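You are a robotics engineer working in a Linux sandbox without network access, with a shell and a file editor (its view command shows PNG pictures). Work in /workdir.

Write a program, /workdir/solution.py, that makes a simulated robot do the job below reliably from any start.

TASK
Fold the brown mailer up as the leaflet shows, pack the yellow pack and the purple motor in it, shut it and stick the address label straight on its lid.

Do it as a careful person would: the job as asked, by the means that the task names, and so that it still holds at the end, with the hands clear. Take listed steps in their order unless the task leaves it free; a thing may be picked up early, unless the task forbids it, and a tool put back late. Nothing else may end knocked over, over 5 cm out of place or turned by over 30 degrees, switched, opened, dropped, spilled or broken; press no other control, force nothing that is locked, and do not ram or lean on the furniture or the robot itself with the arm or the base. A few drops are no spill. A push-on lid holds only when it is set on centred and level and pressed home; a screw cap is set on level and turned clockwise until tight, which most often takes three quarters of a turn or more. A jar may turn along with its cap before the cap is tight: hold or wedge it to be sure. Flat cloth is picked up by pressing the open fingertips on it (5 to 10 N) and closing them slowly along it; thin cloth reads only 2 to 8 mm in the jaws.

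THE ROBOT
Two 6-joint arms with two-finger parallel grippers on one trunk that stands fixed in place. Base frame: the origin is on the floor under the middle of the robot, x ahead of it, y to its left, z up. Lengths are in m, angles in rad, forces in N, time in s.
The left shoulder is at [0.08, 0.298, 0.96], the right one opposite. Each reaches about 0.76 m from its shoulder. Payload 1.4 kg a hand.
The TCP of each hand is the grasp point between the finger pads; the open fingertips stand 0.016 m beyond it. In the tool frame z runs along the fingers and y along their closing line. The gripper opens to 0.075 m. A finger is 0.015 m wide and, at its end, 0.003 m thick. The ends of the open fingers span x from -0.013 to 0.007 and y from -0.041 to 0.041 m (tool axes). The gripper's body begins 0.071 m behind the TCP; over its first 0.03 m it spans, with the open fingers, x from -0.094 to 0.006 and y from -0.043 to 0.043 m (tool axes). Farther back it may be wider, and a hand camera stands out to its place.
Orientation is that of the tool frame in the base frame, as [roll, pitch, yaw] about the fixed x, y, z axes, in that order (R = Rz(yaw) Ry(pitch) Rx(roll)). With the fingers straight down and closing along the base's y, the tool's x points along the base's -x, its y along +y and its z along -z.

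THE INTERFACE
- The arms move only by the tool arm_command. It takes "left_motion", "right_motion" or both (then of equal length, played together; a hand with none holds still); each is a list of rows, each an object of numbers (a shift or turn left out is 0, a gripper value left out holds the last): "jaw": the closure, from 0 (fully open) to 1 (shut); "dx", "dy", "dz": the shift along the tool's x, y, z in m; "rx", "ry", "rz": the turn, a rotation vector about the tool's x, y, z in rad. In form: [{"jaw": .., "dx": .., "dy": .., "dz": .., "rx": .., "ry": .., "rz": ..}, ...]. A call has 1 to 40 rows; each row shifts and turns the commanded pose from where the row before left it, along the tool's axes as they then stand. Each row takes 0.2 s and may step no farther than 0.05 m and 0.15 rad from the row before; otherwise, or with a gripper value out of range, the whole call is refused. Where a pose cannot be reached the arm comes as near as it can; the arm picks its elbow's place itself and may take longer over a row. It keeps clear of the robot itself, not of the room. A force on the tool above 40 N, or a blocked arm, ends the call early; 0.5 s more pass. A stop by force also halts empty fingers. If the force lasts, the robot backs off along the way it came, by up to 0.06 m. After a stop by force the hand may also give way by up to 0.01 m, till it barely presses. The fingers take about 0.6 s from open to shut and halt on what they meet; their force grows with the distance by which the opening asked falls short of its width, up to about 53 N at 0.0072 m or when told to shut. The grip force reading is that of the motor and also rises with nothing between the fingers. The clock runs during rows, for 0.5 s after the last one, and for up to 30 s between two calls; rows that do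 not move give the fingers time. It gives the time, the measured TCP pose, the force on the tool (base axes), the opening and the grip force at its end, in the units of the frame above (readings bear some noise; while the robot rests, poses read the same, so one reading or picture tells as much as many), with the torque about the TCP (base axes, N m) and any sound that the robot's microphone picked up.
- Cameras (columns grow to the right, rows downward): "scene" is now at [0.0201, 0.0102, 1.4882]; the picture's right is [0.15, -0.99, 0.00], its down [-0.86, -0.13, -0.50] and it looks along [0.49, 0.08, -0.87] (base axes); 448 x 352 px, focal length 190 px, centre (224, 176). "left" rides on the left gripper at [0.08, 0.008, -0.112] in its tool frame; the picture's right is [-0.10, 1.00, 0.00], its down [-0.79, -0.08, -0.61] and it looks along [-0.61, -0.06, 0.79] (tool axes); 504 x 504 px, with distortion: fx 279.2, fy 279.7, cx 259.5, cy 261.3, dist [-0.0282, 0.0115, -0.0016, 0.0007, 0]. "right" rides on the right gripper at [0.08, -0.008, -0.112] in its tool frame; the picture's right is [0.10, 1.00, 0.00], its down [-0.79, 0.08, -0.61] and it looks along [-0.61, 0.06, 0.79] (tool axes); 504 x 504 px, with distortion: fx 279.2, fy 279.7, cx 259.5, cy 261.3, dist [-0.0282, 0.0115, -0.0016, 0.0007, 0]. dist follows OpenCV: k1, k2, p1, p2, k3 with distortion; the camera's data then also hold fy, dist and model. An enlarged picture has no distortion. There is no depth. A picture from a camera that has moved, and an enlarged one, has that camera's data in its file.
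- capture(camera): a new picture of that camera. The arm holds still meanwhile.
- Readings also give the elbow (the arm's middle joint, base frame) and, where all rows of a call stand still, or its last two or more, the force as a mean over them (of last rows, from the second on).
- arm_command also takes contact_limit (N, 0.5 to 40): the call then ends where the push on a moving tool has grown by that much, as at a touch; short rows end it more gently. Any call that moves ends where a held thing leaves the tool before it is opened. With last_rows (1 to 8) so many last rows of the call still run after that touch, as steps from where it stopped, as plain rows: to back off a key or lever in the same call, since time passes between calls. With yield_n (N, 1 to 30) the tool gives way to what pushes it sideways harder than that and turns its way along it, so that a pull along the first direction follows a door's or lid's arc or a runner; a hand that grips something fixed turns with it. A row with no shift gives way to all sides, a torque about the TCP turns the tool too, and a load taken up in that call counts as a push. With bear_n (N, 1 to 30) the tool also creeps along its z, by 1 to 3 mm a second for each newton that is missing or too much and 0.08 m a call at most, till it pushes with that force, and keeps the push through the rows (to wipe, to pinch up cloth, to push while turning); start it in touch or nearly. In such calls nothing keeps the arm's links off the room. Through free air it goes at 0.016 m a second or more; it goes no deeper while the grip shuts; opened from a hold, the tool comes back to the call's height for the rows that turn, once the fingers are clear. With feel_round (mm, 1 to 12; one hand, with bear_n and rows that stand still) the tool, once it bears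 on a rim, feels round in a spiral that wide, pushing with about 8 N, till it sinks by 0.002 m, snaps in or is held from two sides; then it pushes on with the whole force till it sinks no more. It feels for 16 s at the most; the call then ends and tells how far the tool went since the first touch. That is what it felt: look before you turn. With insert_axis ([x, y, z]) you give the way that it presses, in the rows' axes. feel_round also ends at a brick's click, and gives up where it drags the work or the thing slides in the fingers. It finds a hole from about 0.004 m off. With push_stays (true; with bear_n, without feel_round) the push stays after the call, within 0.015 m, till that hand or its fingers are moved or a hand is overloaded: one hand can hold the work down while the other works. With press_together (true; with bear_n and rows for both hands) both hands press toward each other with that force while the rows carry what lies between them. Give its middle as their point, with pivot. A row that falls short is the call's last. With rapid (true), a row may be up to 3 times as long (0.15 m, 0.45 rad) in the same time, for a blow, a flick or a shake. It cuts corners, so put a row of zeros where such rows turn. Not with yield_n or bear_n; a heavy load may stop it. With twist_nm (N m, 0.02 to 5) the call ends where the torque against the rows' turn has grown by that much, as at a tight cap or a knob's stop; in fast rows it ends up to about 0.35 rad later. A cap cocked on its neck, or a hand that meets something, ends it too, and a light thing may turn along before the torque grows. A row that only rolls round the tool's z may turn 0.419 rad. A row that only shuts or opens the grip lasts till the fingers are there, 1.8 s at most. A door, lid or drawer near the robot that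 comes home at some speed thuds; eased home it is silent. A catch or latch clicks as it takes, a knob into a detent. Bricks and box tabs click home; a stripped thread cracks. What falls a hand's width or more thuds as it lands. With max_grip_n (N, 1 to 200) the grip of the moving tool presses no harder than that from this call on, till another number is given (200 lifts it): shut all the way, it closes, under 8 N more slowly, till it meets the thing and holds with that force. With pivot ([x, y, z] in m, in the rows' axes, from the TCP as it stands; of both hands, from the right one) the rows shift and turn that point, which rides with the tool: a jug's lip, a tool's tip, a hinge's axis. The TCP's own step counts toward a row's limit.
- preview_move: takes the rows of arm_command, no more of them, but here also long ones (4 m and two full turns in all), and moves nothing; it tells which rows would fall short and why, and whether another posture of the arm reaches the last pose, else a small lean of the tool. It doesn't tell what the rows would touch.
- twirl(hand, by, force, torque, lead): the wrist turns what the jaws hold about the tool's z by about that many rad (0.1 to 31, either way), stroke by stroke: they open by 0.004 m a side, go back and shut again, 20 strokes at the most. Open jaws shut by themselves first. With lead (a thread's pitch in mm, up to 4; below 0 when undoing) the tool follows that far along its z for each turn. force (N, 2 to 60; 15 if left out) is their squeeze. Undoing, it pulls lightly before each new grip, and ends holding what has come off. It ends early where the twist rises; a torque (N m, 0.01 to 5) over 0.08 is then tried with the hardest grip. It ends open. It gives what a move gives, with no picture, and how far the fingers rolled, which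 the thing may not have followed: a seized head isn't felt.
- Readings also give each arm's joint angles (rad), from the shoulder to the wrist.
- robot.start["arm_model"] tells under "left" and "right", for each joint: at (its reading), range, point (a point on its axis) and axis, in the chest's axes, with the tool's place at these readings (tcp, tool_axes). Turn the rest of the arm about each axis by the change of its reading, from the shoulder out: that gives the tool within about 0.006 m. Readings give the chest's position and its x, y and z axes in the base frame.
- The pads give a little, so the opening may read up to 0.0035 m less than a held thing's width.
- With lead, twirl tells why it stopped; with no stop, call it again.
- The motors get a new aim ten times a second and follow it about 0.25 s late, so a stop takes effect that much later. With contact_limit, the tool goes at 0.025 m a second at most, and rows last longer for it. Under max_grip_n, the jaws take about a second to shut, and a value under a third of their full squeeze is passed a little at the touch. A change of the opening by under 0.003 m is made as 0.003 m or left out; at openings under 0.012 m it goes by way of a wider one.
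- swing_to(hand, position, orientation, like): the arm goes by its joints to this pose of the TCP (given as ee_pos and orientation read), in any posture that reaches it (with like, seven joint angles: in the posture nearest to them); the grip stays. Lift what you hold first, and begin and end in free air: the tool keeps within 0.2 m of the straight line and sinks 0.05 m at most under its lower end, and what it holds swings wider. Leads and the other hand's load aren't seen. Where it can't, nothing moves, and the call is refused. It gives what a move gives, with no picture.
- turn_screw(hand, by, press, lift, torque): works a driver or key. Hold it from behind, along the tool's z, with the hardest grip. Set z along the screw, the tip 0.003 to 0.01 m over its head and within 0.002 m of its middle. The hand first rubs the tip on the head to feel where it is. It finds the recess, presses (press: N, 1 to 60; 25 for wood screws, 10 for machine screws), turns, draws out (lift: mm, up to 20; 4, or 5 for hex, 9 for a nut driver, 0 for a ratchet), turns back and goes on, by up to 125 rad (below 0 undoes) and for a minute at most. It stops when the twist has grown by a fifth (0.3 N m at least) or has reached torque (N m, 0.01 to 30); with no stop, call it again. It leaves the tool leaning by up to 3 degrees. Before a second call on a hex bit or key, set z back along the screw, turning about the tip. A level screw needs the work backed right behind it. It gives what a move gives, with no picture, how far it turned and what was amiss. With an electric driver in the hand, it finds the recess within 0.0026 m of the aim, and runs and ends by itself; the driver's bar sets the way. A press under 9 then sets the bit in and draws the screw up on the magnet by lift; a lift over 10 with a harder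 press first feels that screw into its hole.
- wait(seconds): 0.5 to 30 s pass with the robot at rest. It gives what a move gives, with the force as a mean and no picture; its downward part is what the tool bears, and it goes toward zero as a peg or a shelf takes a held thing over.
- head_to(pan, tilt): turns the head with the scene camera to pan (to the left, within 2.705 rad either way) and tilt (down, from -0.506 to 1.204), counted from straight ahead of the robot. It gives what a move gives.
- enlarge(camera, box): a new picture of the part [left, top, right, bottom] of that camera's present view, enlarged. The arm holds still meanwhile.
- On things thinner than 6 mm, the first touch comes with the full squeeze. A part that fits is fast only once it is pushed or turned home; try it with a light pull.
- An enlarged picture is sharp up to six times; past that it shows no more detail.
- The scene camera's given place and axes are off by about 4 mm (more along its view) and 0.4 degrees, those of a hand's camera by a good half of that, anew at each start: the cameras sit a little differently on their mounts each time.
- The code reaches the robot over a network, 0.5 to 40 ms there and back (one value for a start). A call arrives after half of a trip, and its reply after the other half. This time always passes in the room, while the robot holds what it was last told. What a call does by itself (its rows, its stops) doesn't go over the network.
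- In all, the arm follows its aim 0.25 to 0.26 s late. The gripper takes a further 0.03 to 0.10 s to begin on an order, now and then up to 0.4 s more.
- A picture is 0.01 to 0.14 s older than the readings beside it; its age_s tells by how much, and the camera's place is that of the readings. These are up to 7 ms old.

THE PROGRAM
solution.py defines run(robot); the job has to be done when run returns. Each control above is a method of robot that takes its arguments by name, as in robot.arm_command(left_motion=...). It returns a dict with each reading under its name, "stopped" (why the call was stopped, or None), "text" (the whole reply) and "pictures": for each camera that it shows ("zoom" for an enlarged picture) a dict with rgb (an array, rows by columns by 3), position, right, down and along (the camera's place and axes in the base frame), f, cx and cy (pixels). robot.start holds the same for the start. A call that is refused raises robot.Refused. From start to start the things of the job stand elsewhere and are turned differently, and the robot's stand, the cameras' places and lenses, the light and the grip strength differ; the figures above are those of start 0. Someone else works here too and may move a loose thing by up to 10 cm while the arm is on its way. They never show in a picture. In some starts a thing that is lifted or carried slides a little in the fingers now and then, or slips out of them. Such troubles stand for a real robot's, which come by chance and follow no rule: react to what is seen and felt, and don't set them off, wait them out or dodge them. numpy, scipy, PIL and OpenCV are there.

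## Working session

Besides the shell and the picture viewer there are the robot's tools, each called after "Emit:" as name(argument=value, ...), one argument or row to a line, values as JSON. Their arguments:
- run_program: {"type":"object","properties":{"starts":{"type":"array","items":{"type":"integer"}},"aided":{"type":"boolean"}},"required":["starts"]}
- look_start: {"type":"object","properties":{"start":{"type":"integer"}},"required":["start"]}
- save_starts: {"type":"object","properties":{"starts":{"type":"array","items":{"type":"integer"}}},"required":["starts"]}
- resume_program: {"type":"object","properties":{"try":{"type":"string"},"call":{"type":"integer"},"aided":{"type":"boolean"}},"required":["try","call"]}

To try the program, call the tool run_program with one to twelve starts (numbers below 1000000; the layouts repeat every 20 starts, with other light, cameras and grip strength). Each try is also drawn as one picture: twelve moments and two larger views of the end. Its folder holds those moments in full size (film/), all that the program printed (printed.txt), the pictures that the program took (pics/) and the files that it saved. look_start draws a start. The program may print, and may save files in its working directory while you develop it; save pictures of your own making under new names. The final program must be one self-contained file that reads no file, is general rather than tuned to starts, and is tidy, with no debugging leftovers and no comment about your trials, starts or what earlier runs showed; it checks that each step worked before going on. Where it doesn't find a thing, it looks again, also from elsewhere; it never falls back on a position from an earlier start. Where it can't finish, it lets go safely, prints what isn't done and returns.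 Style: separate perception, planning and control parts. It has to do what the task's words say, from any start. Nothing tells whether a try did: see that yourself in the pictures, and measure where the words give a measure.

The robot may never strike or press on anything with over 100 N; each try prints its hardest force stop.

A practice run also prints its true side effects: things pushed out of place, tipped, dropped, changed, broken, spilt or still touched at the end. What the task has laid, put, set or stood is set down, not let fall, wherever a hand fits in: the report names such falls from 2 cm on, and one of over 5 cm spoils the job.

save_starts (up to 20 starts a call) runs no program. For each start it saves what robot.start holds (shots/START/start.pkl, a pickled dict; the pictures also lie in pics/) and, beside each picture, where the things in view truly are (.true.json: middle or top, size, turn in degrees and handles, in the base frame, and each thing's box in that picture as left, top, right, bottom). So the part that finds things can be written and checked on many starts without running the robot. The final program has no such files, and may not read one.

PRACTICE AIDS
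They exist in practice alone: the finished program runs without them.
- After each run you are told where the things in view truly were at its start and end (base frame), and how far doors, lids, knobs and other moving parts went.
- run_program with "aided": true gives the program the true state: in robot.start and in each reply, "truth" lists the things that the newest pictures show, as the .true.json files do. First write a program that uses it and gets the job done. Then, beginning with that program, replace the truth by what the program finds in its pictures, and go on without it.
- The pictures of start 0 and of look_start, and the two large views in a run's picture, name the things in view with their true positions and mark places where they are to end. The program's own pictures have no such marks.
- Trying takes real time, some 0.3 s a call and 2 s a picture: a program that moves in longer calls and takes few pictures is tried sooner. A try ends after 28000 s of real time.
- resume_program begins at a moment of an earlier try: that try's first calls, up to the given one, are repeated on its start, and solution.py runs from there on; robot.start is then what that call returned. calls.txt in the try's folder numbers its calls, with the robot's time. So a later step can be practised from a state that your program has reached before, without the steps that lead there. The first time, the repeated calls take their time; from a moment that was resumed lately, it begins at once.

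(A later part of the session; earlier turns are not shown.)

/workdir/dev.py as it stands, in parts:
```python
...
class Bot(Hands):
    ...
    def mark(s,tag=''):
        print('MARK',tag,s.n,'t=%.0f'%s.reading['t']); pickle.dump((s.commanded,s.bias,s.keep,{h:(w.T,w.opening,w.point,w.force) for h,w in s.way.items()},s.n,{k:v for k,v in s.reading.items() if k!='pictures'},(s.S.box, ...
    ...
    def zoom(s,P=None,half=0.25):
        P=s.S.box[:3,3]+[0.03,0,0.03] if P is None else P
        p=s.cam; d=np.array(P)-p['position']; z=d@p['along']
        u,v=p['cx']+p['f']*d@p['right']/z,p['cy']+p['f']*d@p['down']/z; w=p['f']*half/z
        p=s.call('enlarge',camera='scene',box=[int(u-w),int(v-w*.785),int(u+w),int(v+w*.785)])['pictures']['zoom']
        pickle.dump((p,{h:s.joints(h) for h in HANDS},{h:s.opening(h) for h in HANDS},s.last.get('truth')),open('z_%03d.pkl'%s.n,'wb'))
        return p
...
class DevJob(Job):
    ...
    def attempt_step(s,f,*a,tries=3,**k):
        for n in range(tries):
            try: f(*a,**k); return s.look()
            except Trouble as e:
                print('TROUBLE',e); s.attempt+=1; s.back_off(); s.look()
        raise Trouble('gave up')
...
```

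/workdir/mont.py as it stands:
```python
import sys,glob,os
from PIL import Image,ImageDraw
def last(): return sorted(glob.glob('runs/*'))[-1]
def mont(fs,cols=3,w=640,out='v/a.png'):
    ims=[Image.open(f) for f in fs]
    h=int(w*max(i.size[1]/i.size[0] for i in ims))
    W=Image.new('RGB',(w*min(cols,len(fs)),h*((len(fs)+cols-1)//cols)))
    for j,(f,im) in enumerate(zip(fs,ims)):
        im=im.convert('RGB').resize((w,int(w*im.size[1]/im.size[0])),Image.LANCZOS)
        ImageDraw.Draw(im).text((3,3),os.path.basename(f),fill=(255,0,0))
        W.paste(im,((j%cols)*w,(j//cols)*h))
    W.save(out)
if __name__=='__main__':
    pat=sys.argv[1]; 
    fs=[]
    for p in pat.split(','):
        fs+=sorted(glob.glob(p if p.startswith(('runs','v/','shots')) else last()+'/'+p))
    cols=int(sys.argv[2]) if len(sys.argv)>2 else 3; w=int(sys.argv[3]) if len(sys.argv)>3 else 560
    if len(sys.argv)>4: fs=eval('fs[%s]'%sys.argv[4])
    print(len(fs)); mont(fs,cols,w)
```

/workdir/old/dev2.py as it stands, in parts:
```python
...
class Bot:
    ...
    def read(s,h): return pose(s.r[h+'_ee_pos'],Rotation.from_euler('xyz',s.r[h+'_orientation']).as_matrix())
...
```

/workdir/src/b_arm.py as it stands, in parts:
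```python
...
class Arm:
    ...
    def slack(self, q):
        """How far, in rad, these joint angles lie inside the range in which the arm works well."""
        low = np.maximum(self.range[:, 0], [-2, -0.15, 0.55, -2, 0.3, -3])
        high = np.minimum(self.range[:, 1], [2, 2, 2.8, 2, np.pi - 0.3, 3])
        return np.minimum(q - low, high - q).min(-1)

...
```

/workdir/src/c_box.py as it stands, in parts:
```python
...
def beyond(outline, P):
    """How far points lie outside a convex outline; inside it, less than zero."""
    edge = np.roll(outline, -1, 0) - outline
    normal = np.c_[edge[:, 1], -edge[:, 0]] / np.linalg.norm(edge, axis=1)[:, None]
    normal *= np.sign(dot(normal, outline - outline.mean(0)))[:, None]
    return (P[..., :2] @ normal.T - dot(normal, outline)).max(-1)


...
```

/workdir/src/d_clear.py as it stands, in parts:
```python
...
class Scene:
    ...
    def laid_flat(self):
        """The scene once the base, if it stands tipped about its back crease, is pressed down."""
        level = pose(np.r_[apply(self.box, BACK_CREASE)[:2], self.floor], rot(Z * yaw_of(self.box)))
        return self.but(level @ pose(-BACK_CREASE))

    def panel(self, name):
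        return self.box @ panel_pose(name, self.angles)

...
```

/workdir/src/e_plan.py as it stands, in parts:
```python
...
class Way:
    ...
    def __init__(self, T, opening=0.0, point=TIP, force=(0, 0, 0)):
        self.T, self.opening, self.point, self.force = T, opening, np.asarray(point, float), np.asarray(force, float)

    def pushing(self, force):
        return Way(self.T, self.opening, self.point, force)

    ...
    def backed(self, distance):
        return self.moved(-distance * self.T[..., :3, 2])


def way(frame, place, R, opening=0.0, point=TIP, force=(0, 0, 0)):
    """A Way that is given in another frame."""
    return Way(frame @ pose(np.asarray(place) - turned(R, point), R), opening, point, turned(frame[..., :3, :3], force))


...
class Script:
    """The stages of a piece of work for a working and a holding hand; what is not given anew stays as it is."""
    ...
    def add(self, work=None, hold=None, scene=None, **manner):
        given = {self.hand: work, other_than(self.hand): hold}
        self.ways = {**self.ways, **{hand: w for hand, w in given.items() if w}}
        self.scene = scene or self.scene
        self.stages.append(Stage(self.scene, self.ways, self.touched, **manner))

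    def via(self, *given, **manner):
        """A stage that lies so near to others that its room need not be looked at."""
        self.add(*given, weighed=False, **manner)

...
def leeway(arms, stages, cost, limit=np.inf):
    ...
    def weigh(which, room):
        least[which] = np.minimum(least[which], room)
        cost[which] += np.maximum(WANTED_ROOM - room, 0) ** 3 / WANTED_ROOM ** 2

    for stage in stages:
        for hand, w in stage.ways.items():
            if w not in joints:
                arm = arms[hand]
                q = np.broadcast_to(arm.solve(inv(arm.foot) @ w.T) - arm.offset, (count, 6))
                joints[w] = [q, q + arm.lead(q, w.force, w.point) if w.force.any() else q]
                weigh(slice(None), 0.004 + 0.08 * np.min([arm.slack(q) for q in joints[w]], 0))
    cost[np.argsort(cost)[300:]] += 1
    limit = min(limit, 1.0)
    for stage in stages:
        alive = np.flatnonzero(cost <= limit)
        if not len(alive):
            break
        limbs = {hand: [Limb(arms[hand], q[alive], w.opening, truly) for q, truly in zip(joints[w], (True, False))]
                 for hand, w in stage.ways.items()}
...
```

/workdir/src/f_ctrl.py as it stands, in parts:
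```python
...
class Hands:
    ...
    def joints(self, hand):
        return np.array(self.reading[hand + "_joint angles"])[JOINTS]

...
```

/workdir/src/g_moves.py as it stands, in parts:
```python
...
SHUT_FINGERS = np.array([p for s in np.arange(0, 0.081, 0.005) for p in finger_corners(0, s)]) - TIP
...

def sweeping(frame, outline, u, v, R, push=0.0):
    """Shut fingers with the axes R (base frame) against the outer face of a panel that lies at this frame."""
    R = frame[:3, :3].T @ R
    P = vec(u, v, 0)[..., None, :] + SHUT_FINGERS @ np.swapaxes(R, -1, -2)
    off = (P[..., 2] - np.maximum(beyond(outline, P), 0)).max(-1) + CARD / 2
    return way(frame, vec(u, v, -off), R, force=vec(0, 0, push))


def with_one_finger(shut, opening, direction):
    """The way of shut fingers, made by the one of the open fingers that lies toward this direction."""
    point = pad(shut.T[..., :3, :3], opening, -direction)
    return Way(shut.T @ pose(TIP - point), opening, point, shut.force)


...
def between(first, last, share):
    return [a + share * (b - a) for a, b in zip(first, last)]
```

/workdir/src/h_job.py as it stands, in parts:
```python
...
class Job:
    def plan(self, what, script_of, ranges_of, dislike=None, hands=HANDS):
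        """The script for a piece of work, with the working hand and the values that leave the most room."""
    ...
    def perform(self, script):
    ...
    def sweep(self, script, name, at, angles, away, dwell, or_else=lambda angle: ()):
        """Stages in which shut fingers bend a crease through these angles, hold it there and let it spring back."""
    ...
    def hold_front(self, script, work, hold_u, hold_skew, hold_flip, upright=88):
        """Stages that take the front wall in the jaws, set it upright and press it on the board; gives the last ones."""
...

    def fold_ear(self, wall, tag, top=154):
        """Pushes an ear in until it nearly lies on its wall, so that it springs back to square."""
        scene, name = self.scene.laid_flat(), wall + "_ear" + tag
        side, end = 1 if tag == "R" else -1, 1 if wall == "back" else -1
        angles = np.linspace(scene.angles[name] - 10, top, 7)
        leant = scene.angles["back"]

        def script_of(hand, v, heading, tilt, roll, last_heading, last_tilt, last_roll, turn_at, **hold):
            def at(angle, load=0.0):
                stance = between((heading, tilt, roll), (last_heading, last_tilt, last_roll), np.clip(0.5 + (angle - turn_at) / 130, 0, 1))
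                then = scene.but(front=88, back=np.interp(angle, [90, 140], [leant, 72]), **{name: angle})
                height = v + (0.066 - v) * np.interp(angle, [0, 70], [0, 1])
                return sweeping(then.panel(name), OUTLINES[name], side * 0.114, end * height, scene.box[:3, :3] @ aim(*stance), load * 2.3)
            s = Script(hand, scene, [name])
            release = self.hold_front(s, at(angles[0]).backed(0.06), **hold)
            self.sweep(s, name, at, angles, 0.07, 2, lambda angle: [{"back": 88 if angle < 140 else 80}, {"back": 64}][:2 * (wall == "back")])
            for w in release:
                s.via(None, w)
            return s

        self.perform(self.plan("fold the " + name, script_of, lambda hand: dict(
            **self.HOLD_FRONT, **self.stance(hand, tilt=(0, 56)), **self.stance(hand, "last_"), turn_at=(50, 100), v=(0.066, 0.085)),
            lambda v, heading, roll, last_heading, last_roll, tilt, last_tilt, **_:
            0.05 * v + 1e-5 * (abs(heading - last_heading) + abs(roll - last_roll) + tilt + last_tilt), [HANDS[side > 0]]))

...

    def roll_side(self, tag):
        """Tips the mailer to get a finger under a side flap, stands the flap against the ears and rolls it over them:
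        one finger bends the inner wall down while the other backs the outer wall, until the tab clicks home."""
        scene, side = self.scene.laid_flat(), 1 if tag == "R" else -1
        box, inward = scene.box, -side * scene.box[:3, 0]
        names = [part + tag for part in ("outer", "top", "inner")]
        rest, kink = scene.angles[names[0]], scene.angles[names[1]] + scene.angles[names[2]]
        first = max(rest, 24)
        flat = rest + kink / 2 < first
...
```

Emit:
resume_program(
  try="059_start3",
  call=30,
  aided=true,
)

```text
start 3: the program ran to its end; ended at 344 s after 110 calls; force stops 0; side effects: none; picture: runs/060_start3/film.png
truly, at the start (base frame, m): brown mailer middle [0.415, -0.01, 0.75], turned -90.0 degrees; yellow pack middle [0.58, 0.354, 0.762], turned -41.0 degrees; brown mailer inside top [0.419, -0.01, 0.752], turned -90.0 degrees; purple motor middle [0.569, 0.187, 0.767], turned 68.0 degrees; address label middle [0.418, -0.325, 0.824], turned -90.0 degrees; brown mailer left inner wall middle [0.415, 0.177, 0.75], turned to -0.0 degrees (shut 90.0, open 0.0); brown mailer left wall top middle [0.415, 0.142, 0.75], turned to -0.0 degrees (shut 90.0, open 0.0); brown mailer right front ear middle [0.332, -0.113, 0.75], turned to -0.0 degrees (shut 90.0, open 0.0); brown mailer left front ear middle [0.332, 0.093, 0.75], turned to -0.0 degrees (shut 90.0, open 0.0); brown mailer left outer wall middle [0.415, 0.106, 0.75], turned to -0.0 degrees (shut 90.0, open 0.0); brown mailer right wall top middle [0.415, -0.162, 0.75], turned to -0.0 degrees (shut 90.0, open 0.0); brown mailer right outer wall middle [0.415, -0.126, 0.75], turned to 0.0 degrees (shut 90.0, open 0.0); brown mailer right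 inner wall middle [0.415, -0.197, 0.75], turned to -0.0 degrees (shut 90.0, open 0.0); brown mailer front wall middle [0.331, -0.01, 0.75], turned to 0.0 degrees (shut 90.0, open 0.0); brown mailer left back ear middle [0.498, 0.093, 0.75], turned to 0.0 degrees (shut 90.0, open 0.0); brown mailer right back ear middle [0.498, -0.113, 0.75], turned to 0.0 degrees (shut 90.0, open 0.0)
truly, at the end (base frame, m): brown mailer middle [0.414, -0.01, 0.75], turned -91.0 degrees; yellow pack middle [0.58, 0.354, 0.762], turned -41.0 degrees; brown mailer inside top [0.418, -0.01, 0.752], turned -91.0 degrees; purple motor middle [0.569, 0.187, 0.767], turned 68.0 degrees; address label middle [0.418, -0.325, 0.824], turned -90.0 degrees; label feeder middle [0.461, -0.325, 0.786], turned -90.0 degrees; brown mailer left inner wall middle [0.417, 0.132, 0.788], turned to 10.8 degrees (shut 90.0, open 0.0); brown mailer right inner wall middle [0.411, -0.197, 0.753], turned to 1.2 degrees (shut 90.0, open 0.0); brown mailer left front ear middle [0.363, 0.093, 0.782], turned to 4.1 degrees (shut 90.0, open 0.0); brown mailer left wall top middle [0.417, 0.138, 0.754], turned to 91.0 degrees (shut 90.0, open 0.0); brown mailer right wall top middle [0.412, -0.162, 0.751], turned to 1.2 degrees (shut 90.0, open 0.0); brown mailer left lid wing middle [0.477, 0.085, 0.865], turned to 0.2 degrees (shut 90.0, open 0.0); brown mailer right lid wing middle [0.471, -0.107, 0.865], turned to 6.4 degrees (shut 90.0, open 0.0); brown mailer left outer wall middle [0.416, 0.106, 0.75], turned to -0.0 degrees (shut 90.0, open 0.0); brown mailer right front ear middle [0.381, -0.089, 0.784], turned to 90.0 degrees (shut 90.0, open 0.0); brown mailer right outer wall middle [0.412, -0.126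, 0.751], turned to 0.6 degrees (shut 90.0, open 0.0)
truly, parts that move: brown mailer left inner wall turns from 90 (shut) to 0 (open) degrees: -0 at the start, -0 to 25.8 on the way, 10.8 at the end; brown mailer left wall top turns from 90 (shut) to 0 (open) degrees: -0 at the start, -0.3 to 157.2 on the way, 91 at the end; brown mailer right front ear turns from 90 (shut) to 0 (open) degrees: -0 at the start, -14.2 to 161.7 on the way, 90 at the end; brown mailer left front ear turns from 90 (shut) to 0 (open) degrees: -0 at the start, -14.2 to 13.3 on the way, 4.1 at the end; brown mailer left outer wall turns from 90 (shut) to 0 (open) degrees: -0 at the start, -3.8 to 3 on the way, -0 at the end; brown mailer right wall top turns from 90 (shut) to 0 (open) degrees: -0 at the start, -0 to 1.5 on the way, 1.2 at the end; brown mailer right outer wall turns from 90 (shut) to 0 (open) degrees: 0 at the start, 0 to 4.3 on the way, 0.6 at the end; brown mailer right inner wall turns from 90 (shut) to 0 (open) degrees: -0 at the start, -0 to 1.2 on the way, 1.2 at the end
=67 | 415 -9 -91.0 t1 l err[1, -2, 0] F[0, -1, 0] r err[-3, -1, 2] F[-1, 0, 13]
10 o70/3 back=85 beL=2 front=88 feL=5 innerL=4 outerL=3 topL=45 | 415 -9 -91.0 t1 l err[2, -2, -2] F[-1, 1, -1] r err[-3, -1, 2] F[-1, -1, 13]
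11 o70/3 back=86 beL=2 front=88 feL=5 innerL=10 outerL=3 topL=71 | 415 -9 -91.0 t1 l err[-1, -2, -8] F[-1, 3, -2] r err[-3, -1, 2] F[-1, -1, 13]
12 o70/3 back=85 beL=2 front=88 feL=5 innerL=10 outerL=3 topL=99 | 415 -9 -91.0 t1 l err[1, -2, -5] F[-2, -1, 1] r err[-3, -1, 2] F[-1, 0, 14]
13 o70/3 back=85 beL=2 front=88 feL=4 innerL=10 outerL=3 topL=120 | 414 -9 -91.0 t1 l err[-1, -5, -7] F[-2, 0, 2] r err[-3, 0, 2] F[-1, 0, 14]
14 o70/3 back=86 beL=2 front=88 feL=3 innerL=10 outerL=1 topL=138 | 414 -9 -91.0 t0 l err[-4, -5, -8] F[-2, 0, 2] r err[-3, 0, 2] F[-2, 0, 11]
15 o70/3 back=86 beL=2 front=88 feL=3 innerL=10 outerL=-1 topL=153 | 414 -9 -91.0 t0 l err[-7, -6, -11] F[1, 0, 1] r err[-3, 0, 2] F[-3, -1, 12]
16 o49/3 back=86 beL=2 front=88 feL=3 innerL=7 outerL=-1 topL=151 | 414 -9 -91.0 t0 l err[-8, -10, -12] F[-1, -1, 1] r err[-2, 0, 2] F[-2, -1, 11]
17 o46/3 back=86 beL=2 front=88 feL=3 innerL=7 outerL=-1 topL=157 | 414 -9 -91.0 t0 l err[-7, -10, -10] F[-1, -1, 1] r err[-2, 0, 2] F[-2, 0, 12]
18 o36/3 back=86 beL=2 front=88 feL=3 innerL=13 outerL=-0 topL=157 | 414 -10 -91.0 t0 l err[-4, -9, -7] F[-1, -1, 2] r err[-3, 0, 2] F[-2, -1, 11]
19 o29/3 back=86 beL=2 front=88 feL=3 innerL=17 outerL=-0 topL=156 | 414 -10 -91.0 t0 l err[-3, -9, -5] F[-1, -1, 3] r err[-3, 0, 2] F[-2, -1, 11]
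20 o22/3 back=86 beL=2 front=88 feL=3 innerL=23 outerL=0 topL=155 | 414 -10 -91.0 t0 l err[-1, -9, -6] F[-1, -2, 3] r err[-3, 0, 2] F[0, -1, 12]
21 o14/3 back=86 beL=2 front=88 feL=3 innerL=26 outerL=0 topL=154 | 414 -10 -91.0 t0 l err[2, -7, -3] F[1, 0, 2] r err[-3, 0, 2] F[-1, -2, 12]
22 o10/3 back=86 beL=2 front=88 feL=3 innerL=26 outerL=0 topL=154 | 414 -10 -91.0 t0 l err[0, -7, -3] F[0, 0, 2] r err[-3, 0, 2] F[0, -1, 15]
23 o26/3 back=86 beL=2 front=88 feL=3 innerL=25 outerL=-0 topL=154 | 414 -10 -91.0 t0 l err[2, -4, -2] F[0, 0, 1] r err[-3, 0, 2] F[0, 0, 14]
24 o26/3 back=85 beL=2 front=88 feL=4 innerL=11 outerL=0 topL=92 | 414 -10 -91.0 t0 l err[2, 0, -2] F[1, 1, 1] r err[-3, 0, 2] F[0, 0, 14]
28 o26/30 back=85 beL=2 front=85 feL=4 innerL=11 outerL=-0 topL=91 | 414 -10 -91.0 t0 l err[2, 0, -2] F[2, 0, 0] r err[-1, -1, -1] F[0, 1, 0]
look t=344 back=85 beL=2 beR=73 front=85 feL=4 feR=90 innerL=11 topL=91 wingR=6 | 414 -10 -91.0 t0
MARK  140 t=344
[]
```

```bash
cd /workdir && head -66 runs/060_start3/printed.txt | cut -c1-250 | sed 's/ | 41[0-9] -[0-9]* -9[0-9].0 t0//' | grep -v "^[12] o"
```

```text
plan fold the back wall right first_u=0.0754 last_u=0.0609 first_v=0.185 last_v=0.2 follow=0.281 hold_u=0.168 heading=131 tilt=56 roll=-121 hold_heading=158 hold_tilt=-27.8 last_heading=142 last_tilt=34.7 last_roll=-49.3 room 15 cost 44 8.0s
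3 o72/0 back=38 beL=0 beR=0 front=84 lid=0 l err[0, 1, 0] F[1, 2, 23] r err[2, -1, 1] F[0, -1, 1]
4 o72/0 back=38 beL=0 beR=0 front=84 lid=0 l err[0, 1, 0] F[1, 1, 21] r err[1, -1, 2] F[0, -5, 1]
5 o72/0 back=50 beL=0 beR=0 front=84 lid=1 | 416 -10 -91.0 t2 l err[0, 1, 0] F[0, 1, 23] r err[-1, -6, -3] F[-1, 8, -2]
6 o72/0 back=62 beL=0 beR=0 front=84 lid=3 | 416 -10 -91.0 t1 l err[0, 1, 0] F[-1, 1, 22] r err[-1, -6, -2] F[0, 4, -1]
7 o72/0 back=83 beL=0 beR=0 front=84 lid=5 | 416 -10 -91.0 t2 l err[0, 1, 0] F[-1, 2, 23] r err[2, -6, -7] F[0, 2, 0]
8 o72/0 back=102 beL=0 beR=0 front=84 lid=6 | 415 -10 -91.0 t2 l err[0, 1, 0] F[-1, 2, 21] r err[2, -7, -9] F[-1, 4, 0]
9 o72/0 back=114 beL=0 beR=0 front=84 lid=6 | 415 -10 -91.0 t1 l err[0, 1, 0] F[0, 2, 23] r err[4, -5, -8] F[0, 3, -1]
10 o72/0 back=127 beL=0 beR=0 front=84 lid=6 l err[0, 1, 0] F[0, 3, 22] r err[4, -5, -9] F[0, 2, 1]
11 o72/0 back=134 beL=-0 beR=-0 front=84 lid=5 l err[0, 1, 0] F[1, 2, 22] r err[2, -8, -6] F[1, -1, 0]
12 o72/0 back=137 beL=-2 beR=-2 front=84 lid=2 l err[0, 1, 0] F[1, 1, 23] r err[3, -6, -2] F[0, 1, 2]
13 o72/0 back=151 beL=-36 beR=-36 front=78 lid=-1 l err[0, 1, 0] F[0, 0, 22] r err[5, -2, -4] F[1, 6, 10]
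21 o72/0 back=90 beL=-17 beR=-17 front=78 lid=2 l err[0, 1, 0] F[-1, 2, 22] r err[-1, 0, -3] F[0, 1, 0]
23 o72/0 back=90 beL=-17 beR=-17 front=78 lid=2 l err[0, -3, -3] F[1, -1, 0] r err[-1, 0, -3] F[0, 1, 1]
look t=157 back=90 beL=-17 beR=-17 front=78 lid=2
MARK  47 t=157
plan fold the back_earL left hold_u=0.0417 hold_skew=24.5 hold_flip=-0.343 heading=0.726 tilt=33.6 roll=-5.22 last_heading=39.9 last_tilt=42 last_roll=-5.22 turn_at=88.8 v=0.0842 room 7 cost 22 8.9s
3 o0/3 back=88 beL=-17 beR=-17 front=88 feL=-1 feR=-1 lid=1 l err[-3, -1, -1] F[0, 0, 0] r err[0, -1, 1] F[-1, -1, 11]
4 o0/3 back=88 beL=-17 beR=-17 front=88 feL=-1 feR=-1 lid=1 l err[0, -1, 2] F[0, 0, 0] r err[0, -1, 1] F[1, 0, 12]
5 o0/3 back=99 beL=6 beR=-17 front=88 feL=-1 feR=-1 lid=1 l err[2, -11, -4] F[1, 4, -1] r err[0, -1, 1] F[0, -1, 14]
8 o0/3 back=100 beL=14 beR=-17 front=88 feL=-1 feR=-1 lid=1 | 413 -11 -91.0 t1 l err[2, 3, 4] F[-2, 5, 1] r err[0, -1, 1] F[1, 0, 12]
11 o0/3 back=104 beL=13 beR=-17 front=88 feL=-1 feR=-1 lid=1 l err[-4, 17, 11] F[-5, 4, 3] r err[0, -1, 1] F[2, 0, 12]
14 o0/3 back=114 beL=12 beR=-17 front=88 feL=-1 feR=-1 lid=-4 | 413 -11 -91.0 t1 l err[-1, 24, 16] F[-4, 4, 1] r err[1, -2, 2] F[0, -1, 14]
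17 o0/3 back=116 beL=10 beR=-17 front=88 feL=-1 feR=-1 lid=-5 | 413 -11 -91.0 t1 l err[-11, 24, 12] F[-7, 2, 2] r err[1, -1, 2] F[1, -1, 12]
20 o0/3 back=113 beL=10 beR=-17 front=88 feL=-1 feR=-1 lid=-2 | 417 -17 -94.0 t1 l err[-26, 27, 10] F[-9, 1, 1] r err[3, 0, 2] F[2, -1, 15]
27 o0/3 back=90 beL=2 beR=-17 front=88 feL=-1 feR=-1 lid=-0 l err[1, -2, -4] F[1, 1, -1] r err[3, -2, 1] F[0, 0, 13]
31 o0/30 back=89 beL=2 beR=-17 front=80 feL=-1 feR=-1 lid=-0 l err[1, -2, -4] F[1, 1, -1] r err[-1, 0, -1] F[0, 0, 1]
look t=191 back=89 beL=2 beR=-17 front=80
plan fold the back_earR right hold_u=0.028 hold_skew=-39.4 hold_flip=0.232 heading=153 tilt=52 roll=-85 last_heading=96.1 last_tilt=47.7 last_roll=-96.6 turn_at=96.4 v=0.066 room 4 cost 32 7.7s
3 o2/0 back=88 beL=2 beR=-17 front=87 feL=-1 feR=-1 lid=-0 l err[0, -2, 0] F[-1, 0, 12] r err[3, 1, 2] F[0, -1, 0]
4 o2/0 back=88 beL=2 beR=-17 front=87 feL=-1 feR=-1 lid=-1 l err[-1, -2, 0] F[1, -1, 13] r err[1, -1, 1] F[1, -2, 2]
5 o2/0 back=94 beL=2 beR=16 front=87 feL=-1 feR=-1 lid=-1 l err[-1, -2, 0] F[-1, 0, 14] r err[-4, -15, -6] F[0, -1, 1]
8 o2/0 back=94 beL=2 beR=35 front=88 feL=-1 feR=-1 lid=-0 l err[-1, -2, 0] F[-1, 0, 15] r err[-3, -5, 0] F[1, 3, -2]
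11 o2/0 back=93 beL=2 beR=64 front=87 feL=-1 feR=-1 lid=-0 l err[-1, -2, 0] F[-2, 0, 14] r err[-3, -3, 1] F[1, 3, -1]
14 o3/0 back=93 beL=2 beR=64 front=88 feL=-1 feR=-1 lid=1 | 415 -11 -89.0 t1 l err[-1, -1, 0] F[0, 0, 13] r err[14, 5, -4] F[7, 1, 0]
17 o3/0 back=77 beL=2 beR=109 front=88 feL=-1 feR=-1 lid=-0 | 417 -8 -88.0 t0 l err[-1, 0, 0] F[-1, -1, 14] r err[-2, 2, 2] F[1, -1, 0]
20 o3/0 back=67 beL=2 beR=132 front=88 feL=-1 feR=-1 lid=-0 | 417 -8 -88.0 t0 l err[-1, 0, 0] F[0, 0, 14] r err[1, 5, 6] F[1, -1, 0]
27 o3/0 back=71 beL=2 beR=73 front=88 feL=-1 feR=-1 lid=-0 | 417 -8 -88.0 t0 l err[-2, 0, 0] F[-1, -1, 15] r err[1, 0, -1] F[0, 1, -2]
31 o30/0 back=71 beL=2 beR=73 front=81 feL=-1 feR=-1 lid=-1 l err[2, 0, 0] F[0, 2, -1] r err[1, 0, -1] F[0, 0, 0]
look t=224 back=71 beL=2 beR=73 front=81 wingR=5
plan fold the front_earL left hold_u=0.0296 hold_skew=31.5 hold_flip=-0.251 heading=-4.6 tilt=16.4 roll=-186 last_heading=-19 last_tilt=31.2 last_roll=-190 turn_at=65.4 v=0.07 room 18 cost 4 4.0s
3 o0/3 back=72 beL=2 beR=73 front=87 feL=-1 feR=-1 lid=-1 l err[-2, -1, 0] F[0, 0, 1] r err[1, -1, 2] F[0, 0, 11]
10 o0/3 back=72 beL=2 beR=73 front=88 feL=13 feR=-1 lid=-1 l err[-39, -43, 6] F[-10, -2, 8] r err[1, 1, 2] F[1, 0, 14]
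19 o0/30 back=72 beL=2 beR=73 front=83 feL=6 feR=-1 lid=-1 l err[2, -1, -3] F[0, -1, 0] r err[0, 0, -1] F[-1, -1, -1]
look t=249 back=72 beL=2 beR=73 front=84 feL=6 wingR=5
plan fold the front_earR right hold_u=0.0489 hold_skew=-17.6 hold_flip=0.662 heading=156 tilt=12.4 roll=-175 last_heading=198 last_tilt=39.7 last_roll=-175 turn_at=77.5 v=0.066 room 14 cost 5 4.7s
3 o2/0 back=72 beL=2 beR=73 front=88 feL=6 feR=-1 lid=-1 l err[-1, -1, -2] F[-1, -3, 12] r err[1, 1, 1] F[1, -1, 0]
10 o2/0 back=72 beL=2 beR=73 front=88 feL=6 feR=162 lid=-1 l err[-1, -1, -2] F[0, 0, 13] r err[0, -7, 1] F[0, 1, 1]
19 o30/0 back=72 beL=2 beR=73 front=84 feL=6 feR=90 lid=-1 l err[0, -2, -5] F[0, 1, -1] r err[-1, -3, -3] F[-1, 0, 0]
look t=275 back=72 beL=2 beR=73 front=84 feL=6 feR=90 wingR=5
MARK  101 t=275
plan set the back wall up right hold_u=0.0449 hold_skew=-3.43 hold_flip=0.621 u=0.1 heading=162 tilt=55.1 roll=-77.9 room 19 cost 10 4.7s
3 o2/0 back=73 beL=2 beR=73 front=87 feL=6 feR=90 lid=-1 l err[1, -1, -2] F[-1, -1, 11] r err[1, 0, 2] F[0, -1, 0]
5 o2/0 back=87 beL=2 beR=73 front=87 feL=6 feR=90 lid=-0 l err[1, -1, -2] F[-1, -1, 13] r err[-1, -3, -2] F[0, 0, 1]
11 o30/0 back=86 beL=2 beR=73 front=85 feL=6 feR=90 lid=-0 l err[-2, -2, -6] F[0, 0, 0] r err[-3, -2, -2] F[-1, 1, 0]
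look t=299 back=86 beL=2 beR=73 front=85 feL=6 feR=90 wingR=6
```

```bash
cd /workdir && ls runs/060_start3/pics runs/060_start3/film; python3 - <<'E'
import glob
from PIL import Image
fs=sorted(glob.glob('runs/060_start3/pics/*zoom.png'))[-8:]
W=Image.new('RGB',(1600,1000))
for k,f in enumerate(fs[:4]):
    im=Image.open(f); w,h=im.size; W.paste(im.crop((int(w*.1),int(h*.2),int(w*.9),int(h*.85))).resize((800,500),Image.LANCZOS),((k%2)*800,(k//2)*500))
W.save('v/a.png'); print(fs)
E
```

```text
runs/060_start3/film:
00_0s.png
01_21s.png
02_41s.png
03_57s.png
04_83s.png
05_115s.png
06_146s.png
07_178s.png
08_213s.png
09_246s.png
10_290s.png
11_344s.png

runs/060_start3/pics:
044_zoom.json
044_zoom.png
066_zoom.json
066_zoom.png
086_zoom.json
086_zoom.png
105_zoom.json
105_zoom.png
117_zoom.json
117_zoom.png
129_zoom.json
129_zoom.png
140_zoom.json
140_zoom.png
171_zoom.json
171_zoom.png
['runs/060_start3/pics/044_zoom.png', 'runs/060_start3/pics/066_zoom.png', 'runs/060_start3/pics/086_zoom.png', 'runs/060_start3/pics/105_zoom.png', 'runs/060_start3/pics/117_zoom.png', 'runs/060_start3/pics/129_zoom.png', 'runs/060_start3/pics/140_zoom.png', 'runs/060_start3/pics/171_zoom.png']
```

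View /workdir/v/a.png

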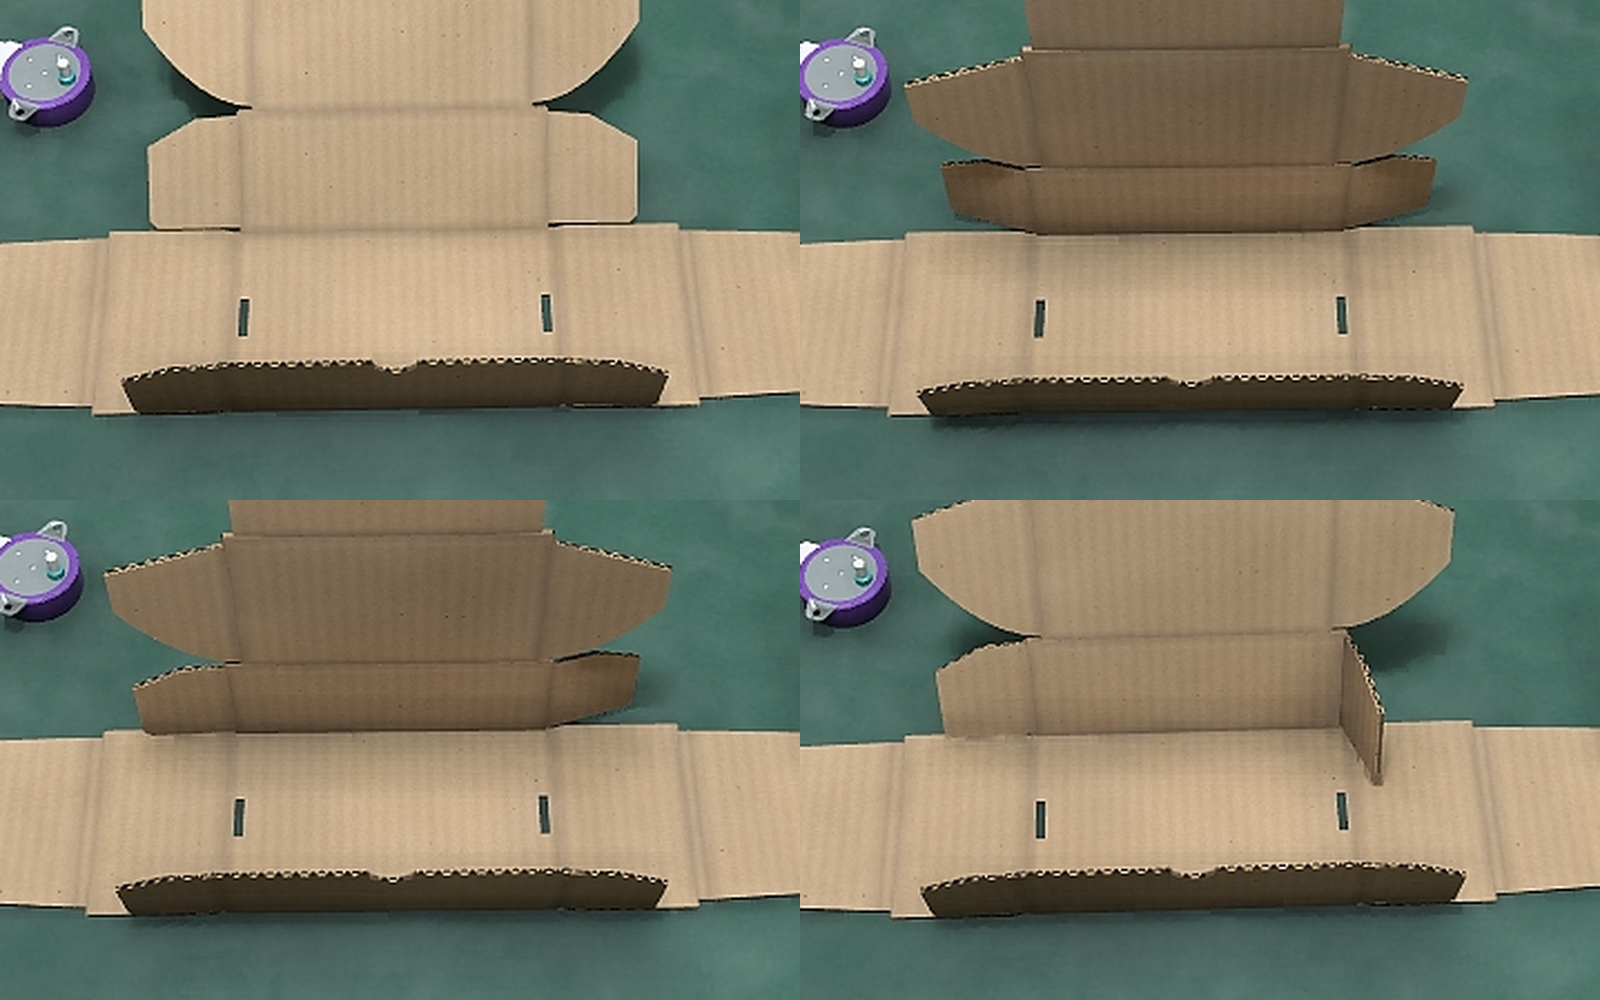

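```bash
cd /workdir && grep -n "MARK" runs/060_start3/printed.txt; ls runs/060_start3/*.pkl | grep mark; python3 - <<'E'
import pickle
for f in ('z_047','z_066','z_085','z_093'):
    import glob
print(sorted(glob.glob('runs/060_start3/z_*')))
for f in sorted(glob.glob('runs/060_start3/z_*'))[:4]:
    t=pickle.load(open(f,'rb'))[3]
    print(f,[(x['name'][13:],x.get('now'),x['centre'][2]) for x in t if 'left' in x['name']])
E
python3 mont.py 'film/07*.png,film/09*.png' 2 800
```

```text
16:MARK  47 t=157
59:MARK  101 t=275
67:MARK  111 t=299
94:MARK  140 t=344
runs/060_start3/mark_3_157.00.pkl
runs/060_start3/mark_3_274.90.pkl
runs/060_start3/mark_3_299.30.pkl
runs/060_start3/mark_3_344.20.pkl
['runs/060_start3/z_047.pkl', 'runs/060_start3/z_064.pkl', 'runs/060_start3/z_081.pkl', 'runs/060_start3/z_091.pkl', 'runs/060_start3/z_101.pkl', 'runs/060_start3/z_111.pkl', 'runs/060_start3/z_140.pkl']
runs/060_start3/z_047.pkl [('left inner wall', 0.3, 0.75), ('left front ear', -1.1, 0.781), ('left wall top', -0.3, 0.751), ('left lid wing', 0.2, 0.865), ('left outer wall', 0.0, 0.751)]
runs/060_start3/z_064.pkl [('left inner wall', 0.6, 0.752), ('left front ear', -1.1, 0.781), ('left wall top', 1.1, 0.751), ('left lid wing', 0.2, 0.865), ('left outer wall', -0.0, 0.75)]
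runs/060_start3/z_081.pkl [('left inner wall', 0.6, 0.752), ('left front ear', -1.1, 0.781), ('left wall top', 1.1, 0.751), ('left outer wall', 0.4, 0.751), ('left lid wing', 0.2, 0.859)]
runs/060_start3/z_091.pkl [('left inner wall', 0.6, 0.752), ('left front ear', 5.5, 0.782), ('left wall top', 1.0, 0.751), ('left outer wall', 0.1, 0.751), ('left lid wing', 0.2, 0.86)]
2
```

View /workdir/v/a.png

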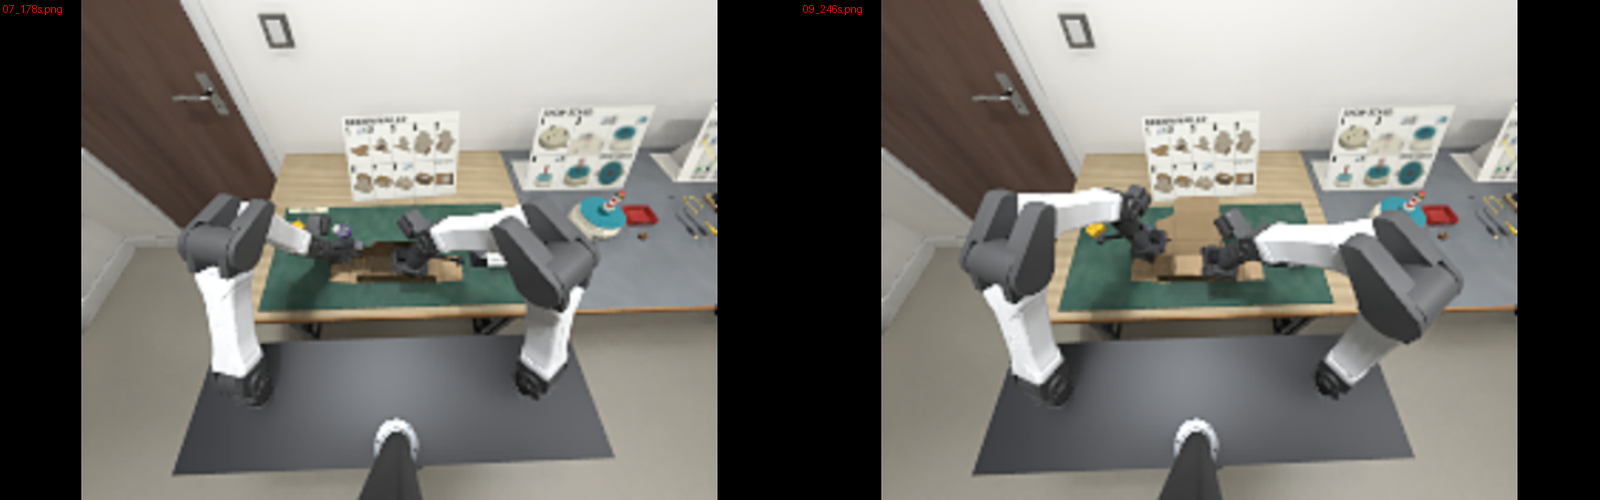

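```bash
cd /workdir
python3 - <<'E'
import re
s=open('src/g_moves.py').read()
a=s.index('def sweeping('); b=s.index('def with_one_finger')
s=s[:a]+'''def sweeping(frame, outline, u, v, R, push=0.0, spared=()):
    """Shut fingers with the axes R (base frame) against the outer face of a panel that lies at this frame.

    The spared outlines are parts of the panel that the fingers' flanks should stay off."""
    R = frame[:3, :3].T @ R
    P = vec(u, v, 0)[..., None, :] + SHUT_FINGERS @ np.swapaxes(R, -1, -2)
    reach = [(P[..., 2] - np.maximum(beyond(part, P), 0)).max(-1) for part in (outline, *spared)]
    w = way(frame, vec(u, v, -reach[0] - CARD / 2), R, force=vec(0, 0, push))
    w.room = 0.008 + 1.5 * (reach[0] - np.max(reach[1:], 0)) if spared else PLENTY
    return w


def rectangle(u0, u1, v0, v1):
    return np.array([(u0, v0), (u1, v0), (u1, v1), (u0, v1)])


'''+s[b:]
open('src/g_moves.py','w').write(s)
s=open('src/e_plan.py').read()
s=s.replace('''np.asarray(force, float)

    def pushing''','''np.asarray(force, float)
        self.room = PLENTY

    def pushing''')
s=s.replace("weigh(slice(None), 0.004 + 0.08 * np.min([arm.slack(q) for q in joints[w]], 0))","weigh(slice(None), np.minimum(w.room, 0.004 + 0.08 * np.min([arm.slack(q) for q in joints[w]], 0)))")
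open('src/e_plan.py','w').write(s)
s=open('src/h_job.py').read()
a=s.index('    def fold_ear('); b=s.index('    def roll_side(')
s=s[:a]+'''    def fold_ear(self, wall, tag, top=156):
        """Pushes an ear in until it nearly lies on its wall, so that it springs back to square."""
        scene, name = self.scene.laid_flat(), wall + "_ear" + tag
        side, end = 1 if tag == "R" else -1, 1 if wall == "back" else -1
        angles = np.linspace(scene.angles[name] - 10, top, 8)
        leant = scene.angles["back"]
        spared = [part * (side, end) for part in (rectangle(0.06, 0.098, 0.0515, 0.1165), rectangle(0.08, 0.127, 0.088, 0.1135))]

        def script_of(hand, v, heading, tilt, roll, last_heading, last_tilt, last_roll, turn_at, **hold):
            def at(angle, load=0.0):
                stance = between((heading, tilt, roll), (last_heading, last_tilt, last_roll), np.clip(0.5 + (angle - turn_at) / 130, 0, 1))
                then = scene.but(front=88, back=np.interp(angle, [80, 130], [leant + 6, 66]), **{name: angle})
                return sweeping(then.panel(name), OUTLINES[name], side * 0.115, end * v, scene.box[:3, :3] @ aim(*stance), load * 2.3,
                                spared[:1 + (wall == "back")])
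            s = Script(hand, scene, [name])
            release = self.hold_front(s, at(angles[0]).backed(0.06), **hold)
            self.sweep(s, name, at, angles, 0.07, 2, lambda angle: [{"back": leant + 12 if angle < 110 else 60}][:wall == "back"])
            for w in release:
                s.via(None, w)
            return s

        self.perform(self.plan("fold the " + name, script_of, lambda hand: dict(
            **self.HOLD_FRONT, **self.stance(hand, tilt=(0, 58)), **self.stance(hand, "last_"), turn_at=(50, 100), v=(0.064, 0.074)),
            lambda v, heading, roll, last_heading, last_roll, tilt, last_tilt, **_:
            0.05 * v + 1e-5 * (abs(heading - last_heading) + abs(roll - last_roll) + tilt + last_tilt), [HANDS[side > 0]]))

    def set_back_wall(self, goal):
        """The back crease has some friction: a push on a wing, from behind or from the front, sets the wall's lean."""
        scene = self.scene.laid_flat()
        face = np.sign(goal - scene.angles["back"])
        start = scene.angles["back"] - 9 * face

        def script_of(hand, u, heading, tilt, roll, **hold):
            def at(angle, push=0.0):
                frame = scene.but(back=angle).panel(wing) @ np.diag([face, 1, face, 1])
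                return sweeping(frame, OUTLINES[wing] * (face, 1), face * side * u, 0.172, scene.box[:3, :3] @ aim(heading, tilt, roll), push)
            side = -self.arms[hand].side
            wing = "wing" + "LR"[int(side > 0)]
            s = Script(hand, scene, [wing])
            release = self.hold_front(s, at(start).backed(0.05), **hold)
            s.add(at(start))
            s.add(at(goal, 0.5), None, s.scene.but(back=goal), step=0.008, pause=1)
            s.add(at(goal - 13 * face), step=0.006)
            s.add(at(goal - 13 * face).backed(0.05))
            for w in release:
                s.via(None, w)
            return s

        self.perform(self.plan("set the back wall's lean", script_of, lambda hand: dict(
            **self.HOLD_FRONT, u=(0.1, 0.115), **self.stance(hand, tilt=(20, 70))), lambda u, **_: 0.1 * u))

'''+s[b:]
open('src/h_job.py','w').write(s)
E
cat > solution.py <<'E'
exec(open('/workdir/dev.py').read())
def run(robot):
    j=DevJob(robot,3); j.probe=None
    j.watch='back front lid ear*'
    j.attempt_step(j.set_back_wall,68)
    for w,t in (('back','L'),('back','R'),('front','L'),('front','R')):
        j.slow=w=='back'
        for k in range(2):
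            if j.scene.angles[w+'_ear'+t]<80: j.attempt_step(j.fold_ear,w,t); j.attempt+=1
    j.b.mark(); j.attempt_step(j.set_back_wall,87); j.b.mark()
    j.slow=True; j.watch='back front front_earL back_earL outerL topL innerL'
    j.attempt_step(j.roll_side,'L',tries=1); j.b.mark(); print(j.b.sounds)
E
python3 dry.py 3 runs/060_start3/mark_3_157.00.pkl | cut -c1-250
```

```text
plan set the back wall's lean right hold_u=0.0446 hold_skew=-4.07 hold_flip=0.698 u=0.1 heading=180 tilt=57.1 roll=-85.1 room 19 cost 10 4.7s
plan fold the back_earL left hold_u=0.0452 hold_skew=18 hold_flip=-0.927 heading=-2.28 tilt=35.4 roll=-70.3 last_heading=30.1 last_tilt=45.2 last_roll=-13.7 turn_at=57.6 v=0.0739 room 3 cost 49 6.4s
plan fold the back_earR right hold_u=0.0344 hold_skew=-37.2 hold_flip=0.668 heading=193 tilt=43.9 roll=-105 last_heading=100 last_tilt=45.4 last_roll=-101 turn_at=85.7 v=0.0661 room 9 cost 27 6.3s
plan fold the front_earL left hold_u=0.0472 hold_skew=16.7 hold_flip=-1 heading=-13.3 tilt=17.2 roll=-5.22 last_heading=-21.7 last_tilt=43.4 last_roll=-7.1 turn_at=100 v=0.0736 room 18 cost 4 3.9s
plan fold the front_earR right hold_u=0.0494 hold_skew=-25.3 hold_flip=0.799 heading=164 tilt=45.9 roll=-87.1 last_heading=133 last_tilt=1.44 last_roll=-99.4 turn_at=91.4 v=0.0733 room 17 cost 5 4.3s
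MARK  113 t=252
plan set the back wall's lean right hold_u=0.0357 hold_skew=-4.25 hold_flip=0.116 u=0.1 heading=158 tilt=39.7 roll=-39.7 room 19 cost 10 4.6s
MARK  123 t=269
plan roll the side wall left v=-5.18e-05 lean=30.7 first_lean=14.6 first_across=57.4 across=29.7 hold_u=0.0453 hold_skew=35.6 hold_flip=-0.459 room 10 cost 6 8.3s
MARK  152 t=301
[]
dry ok t=301
```

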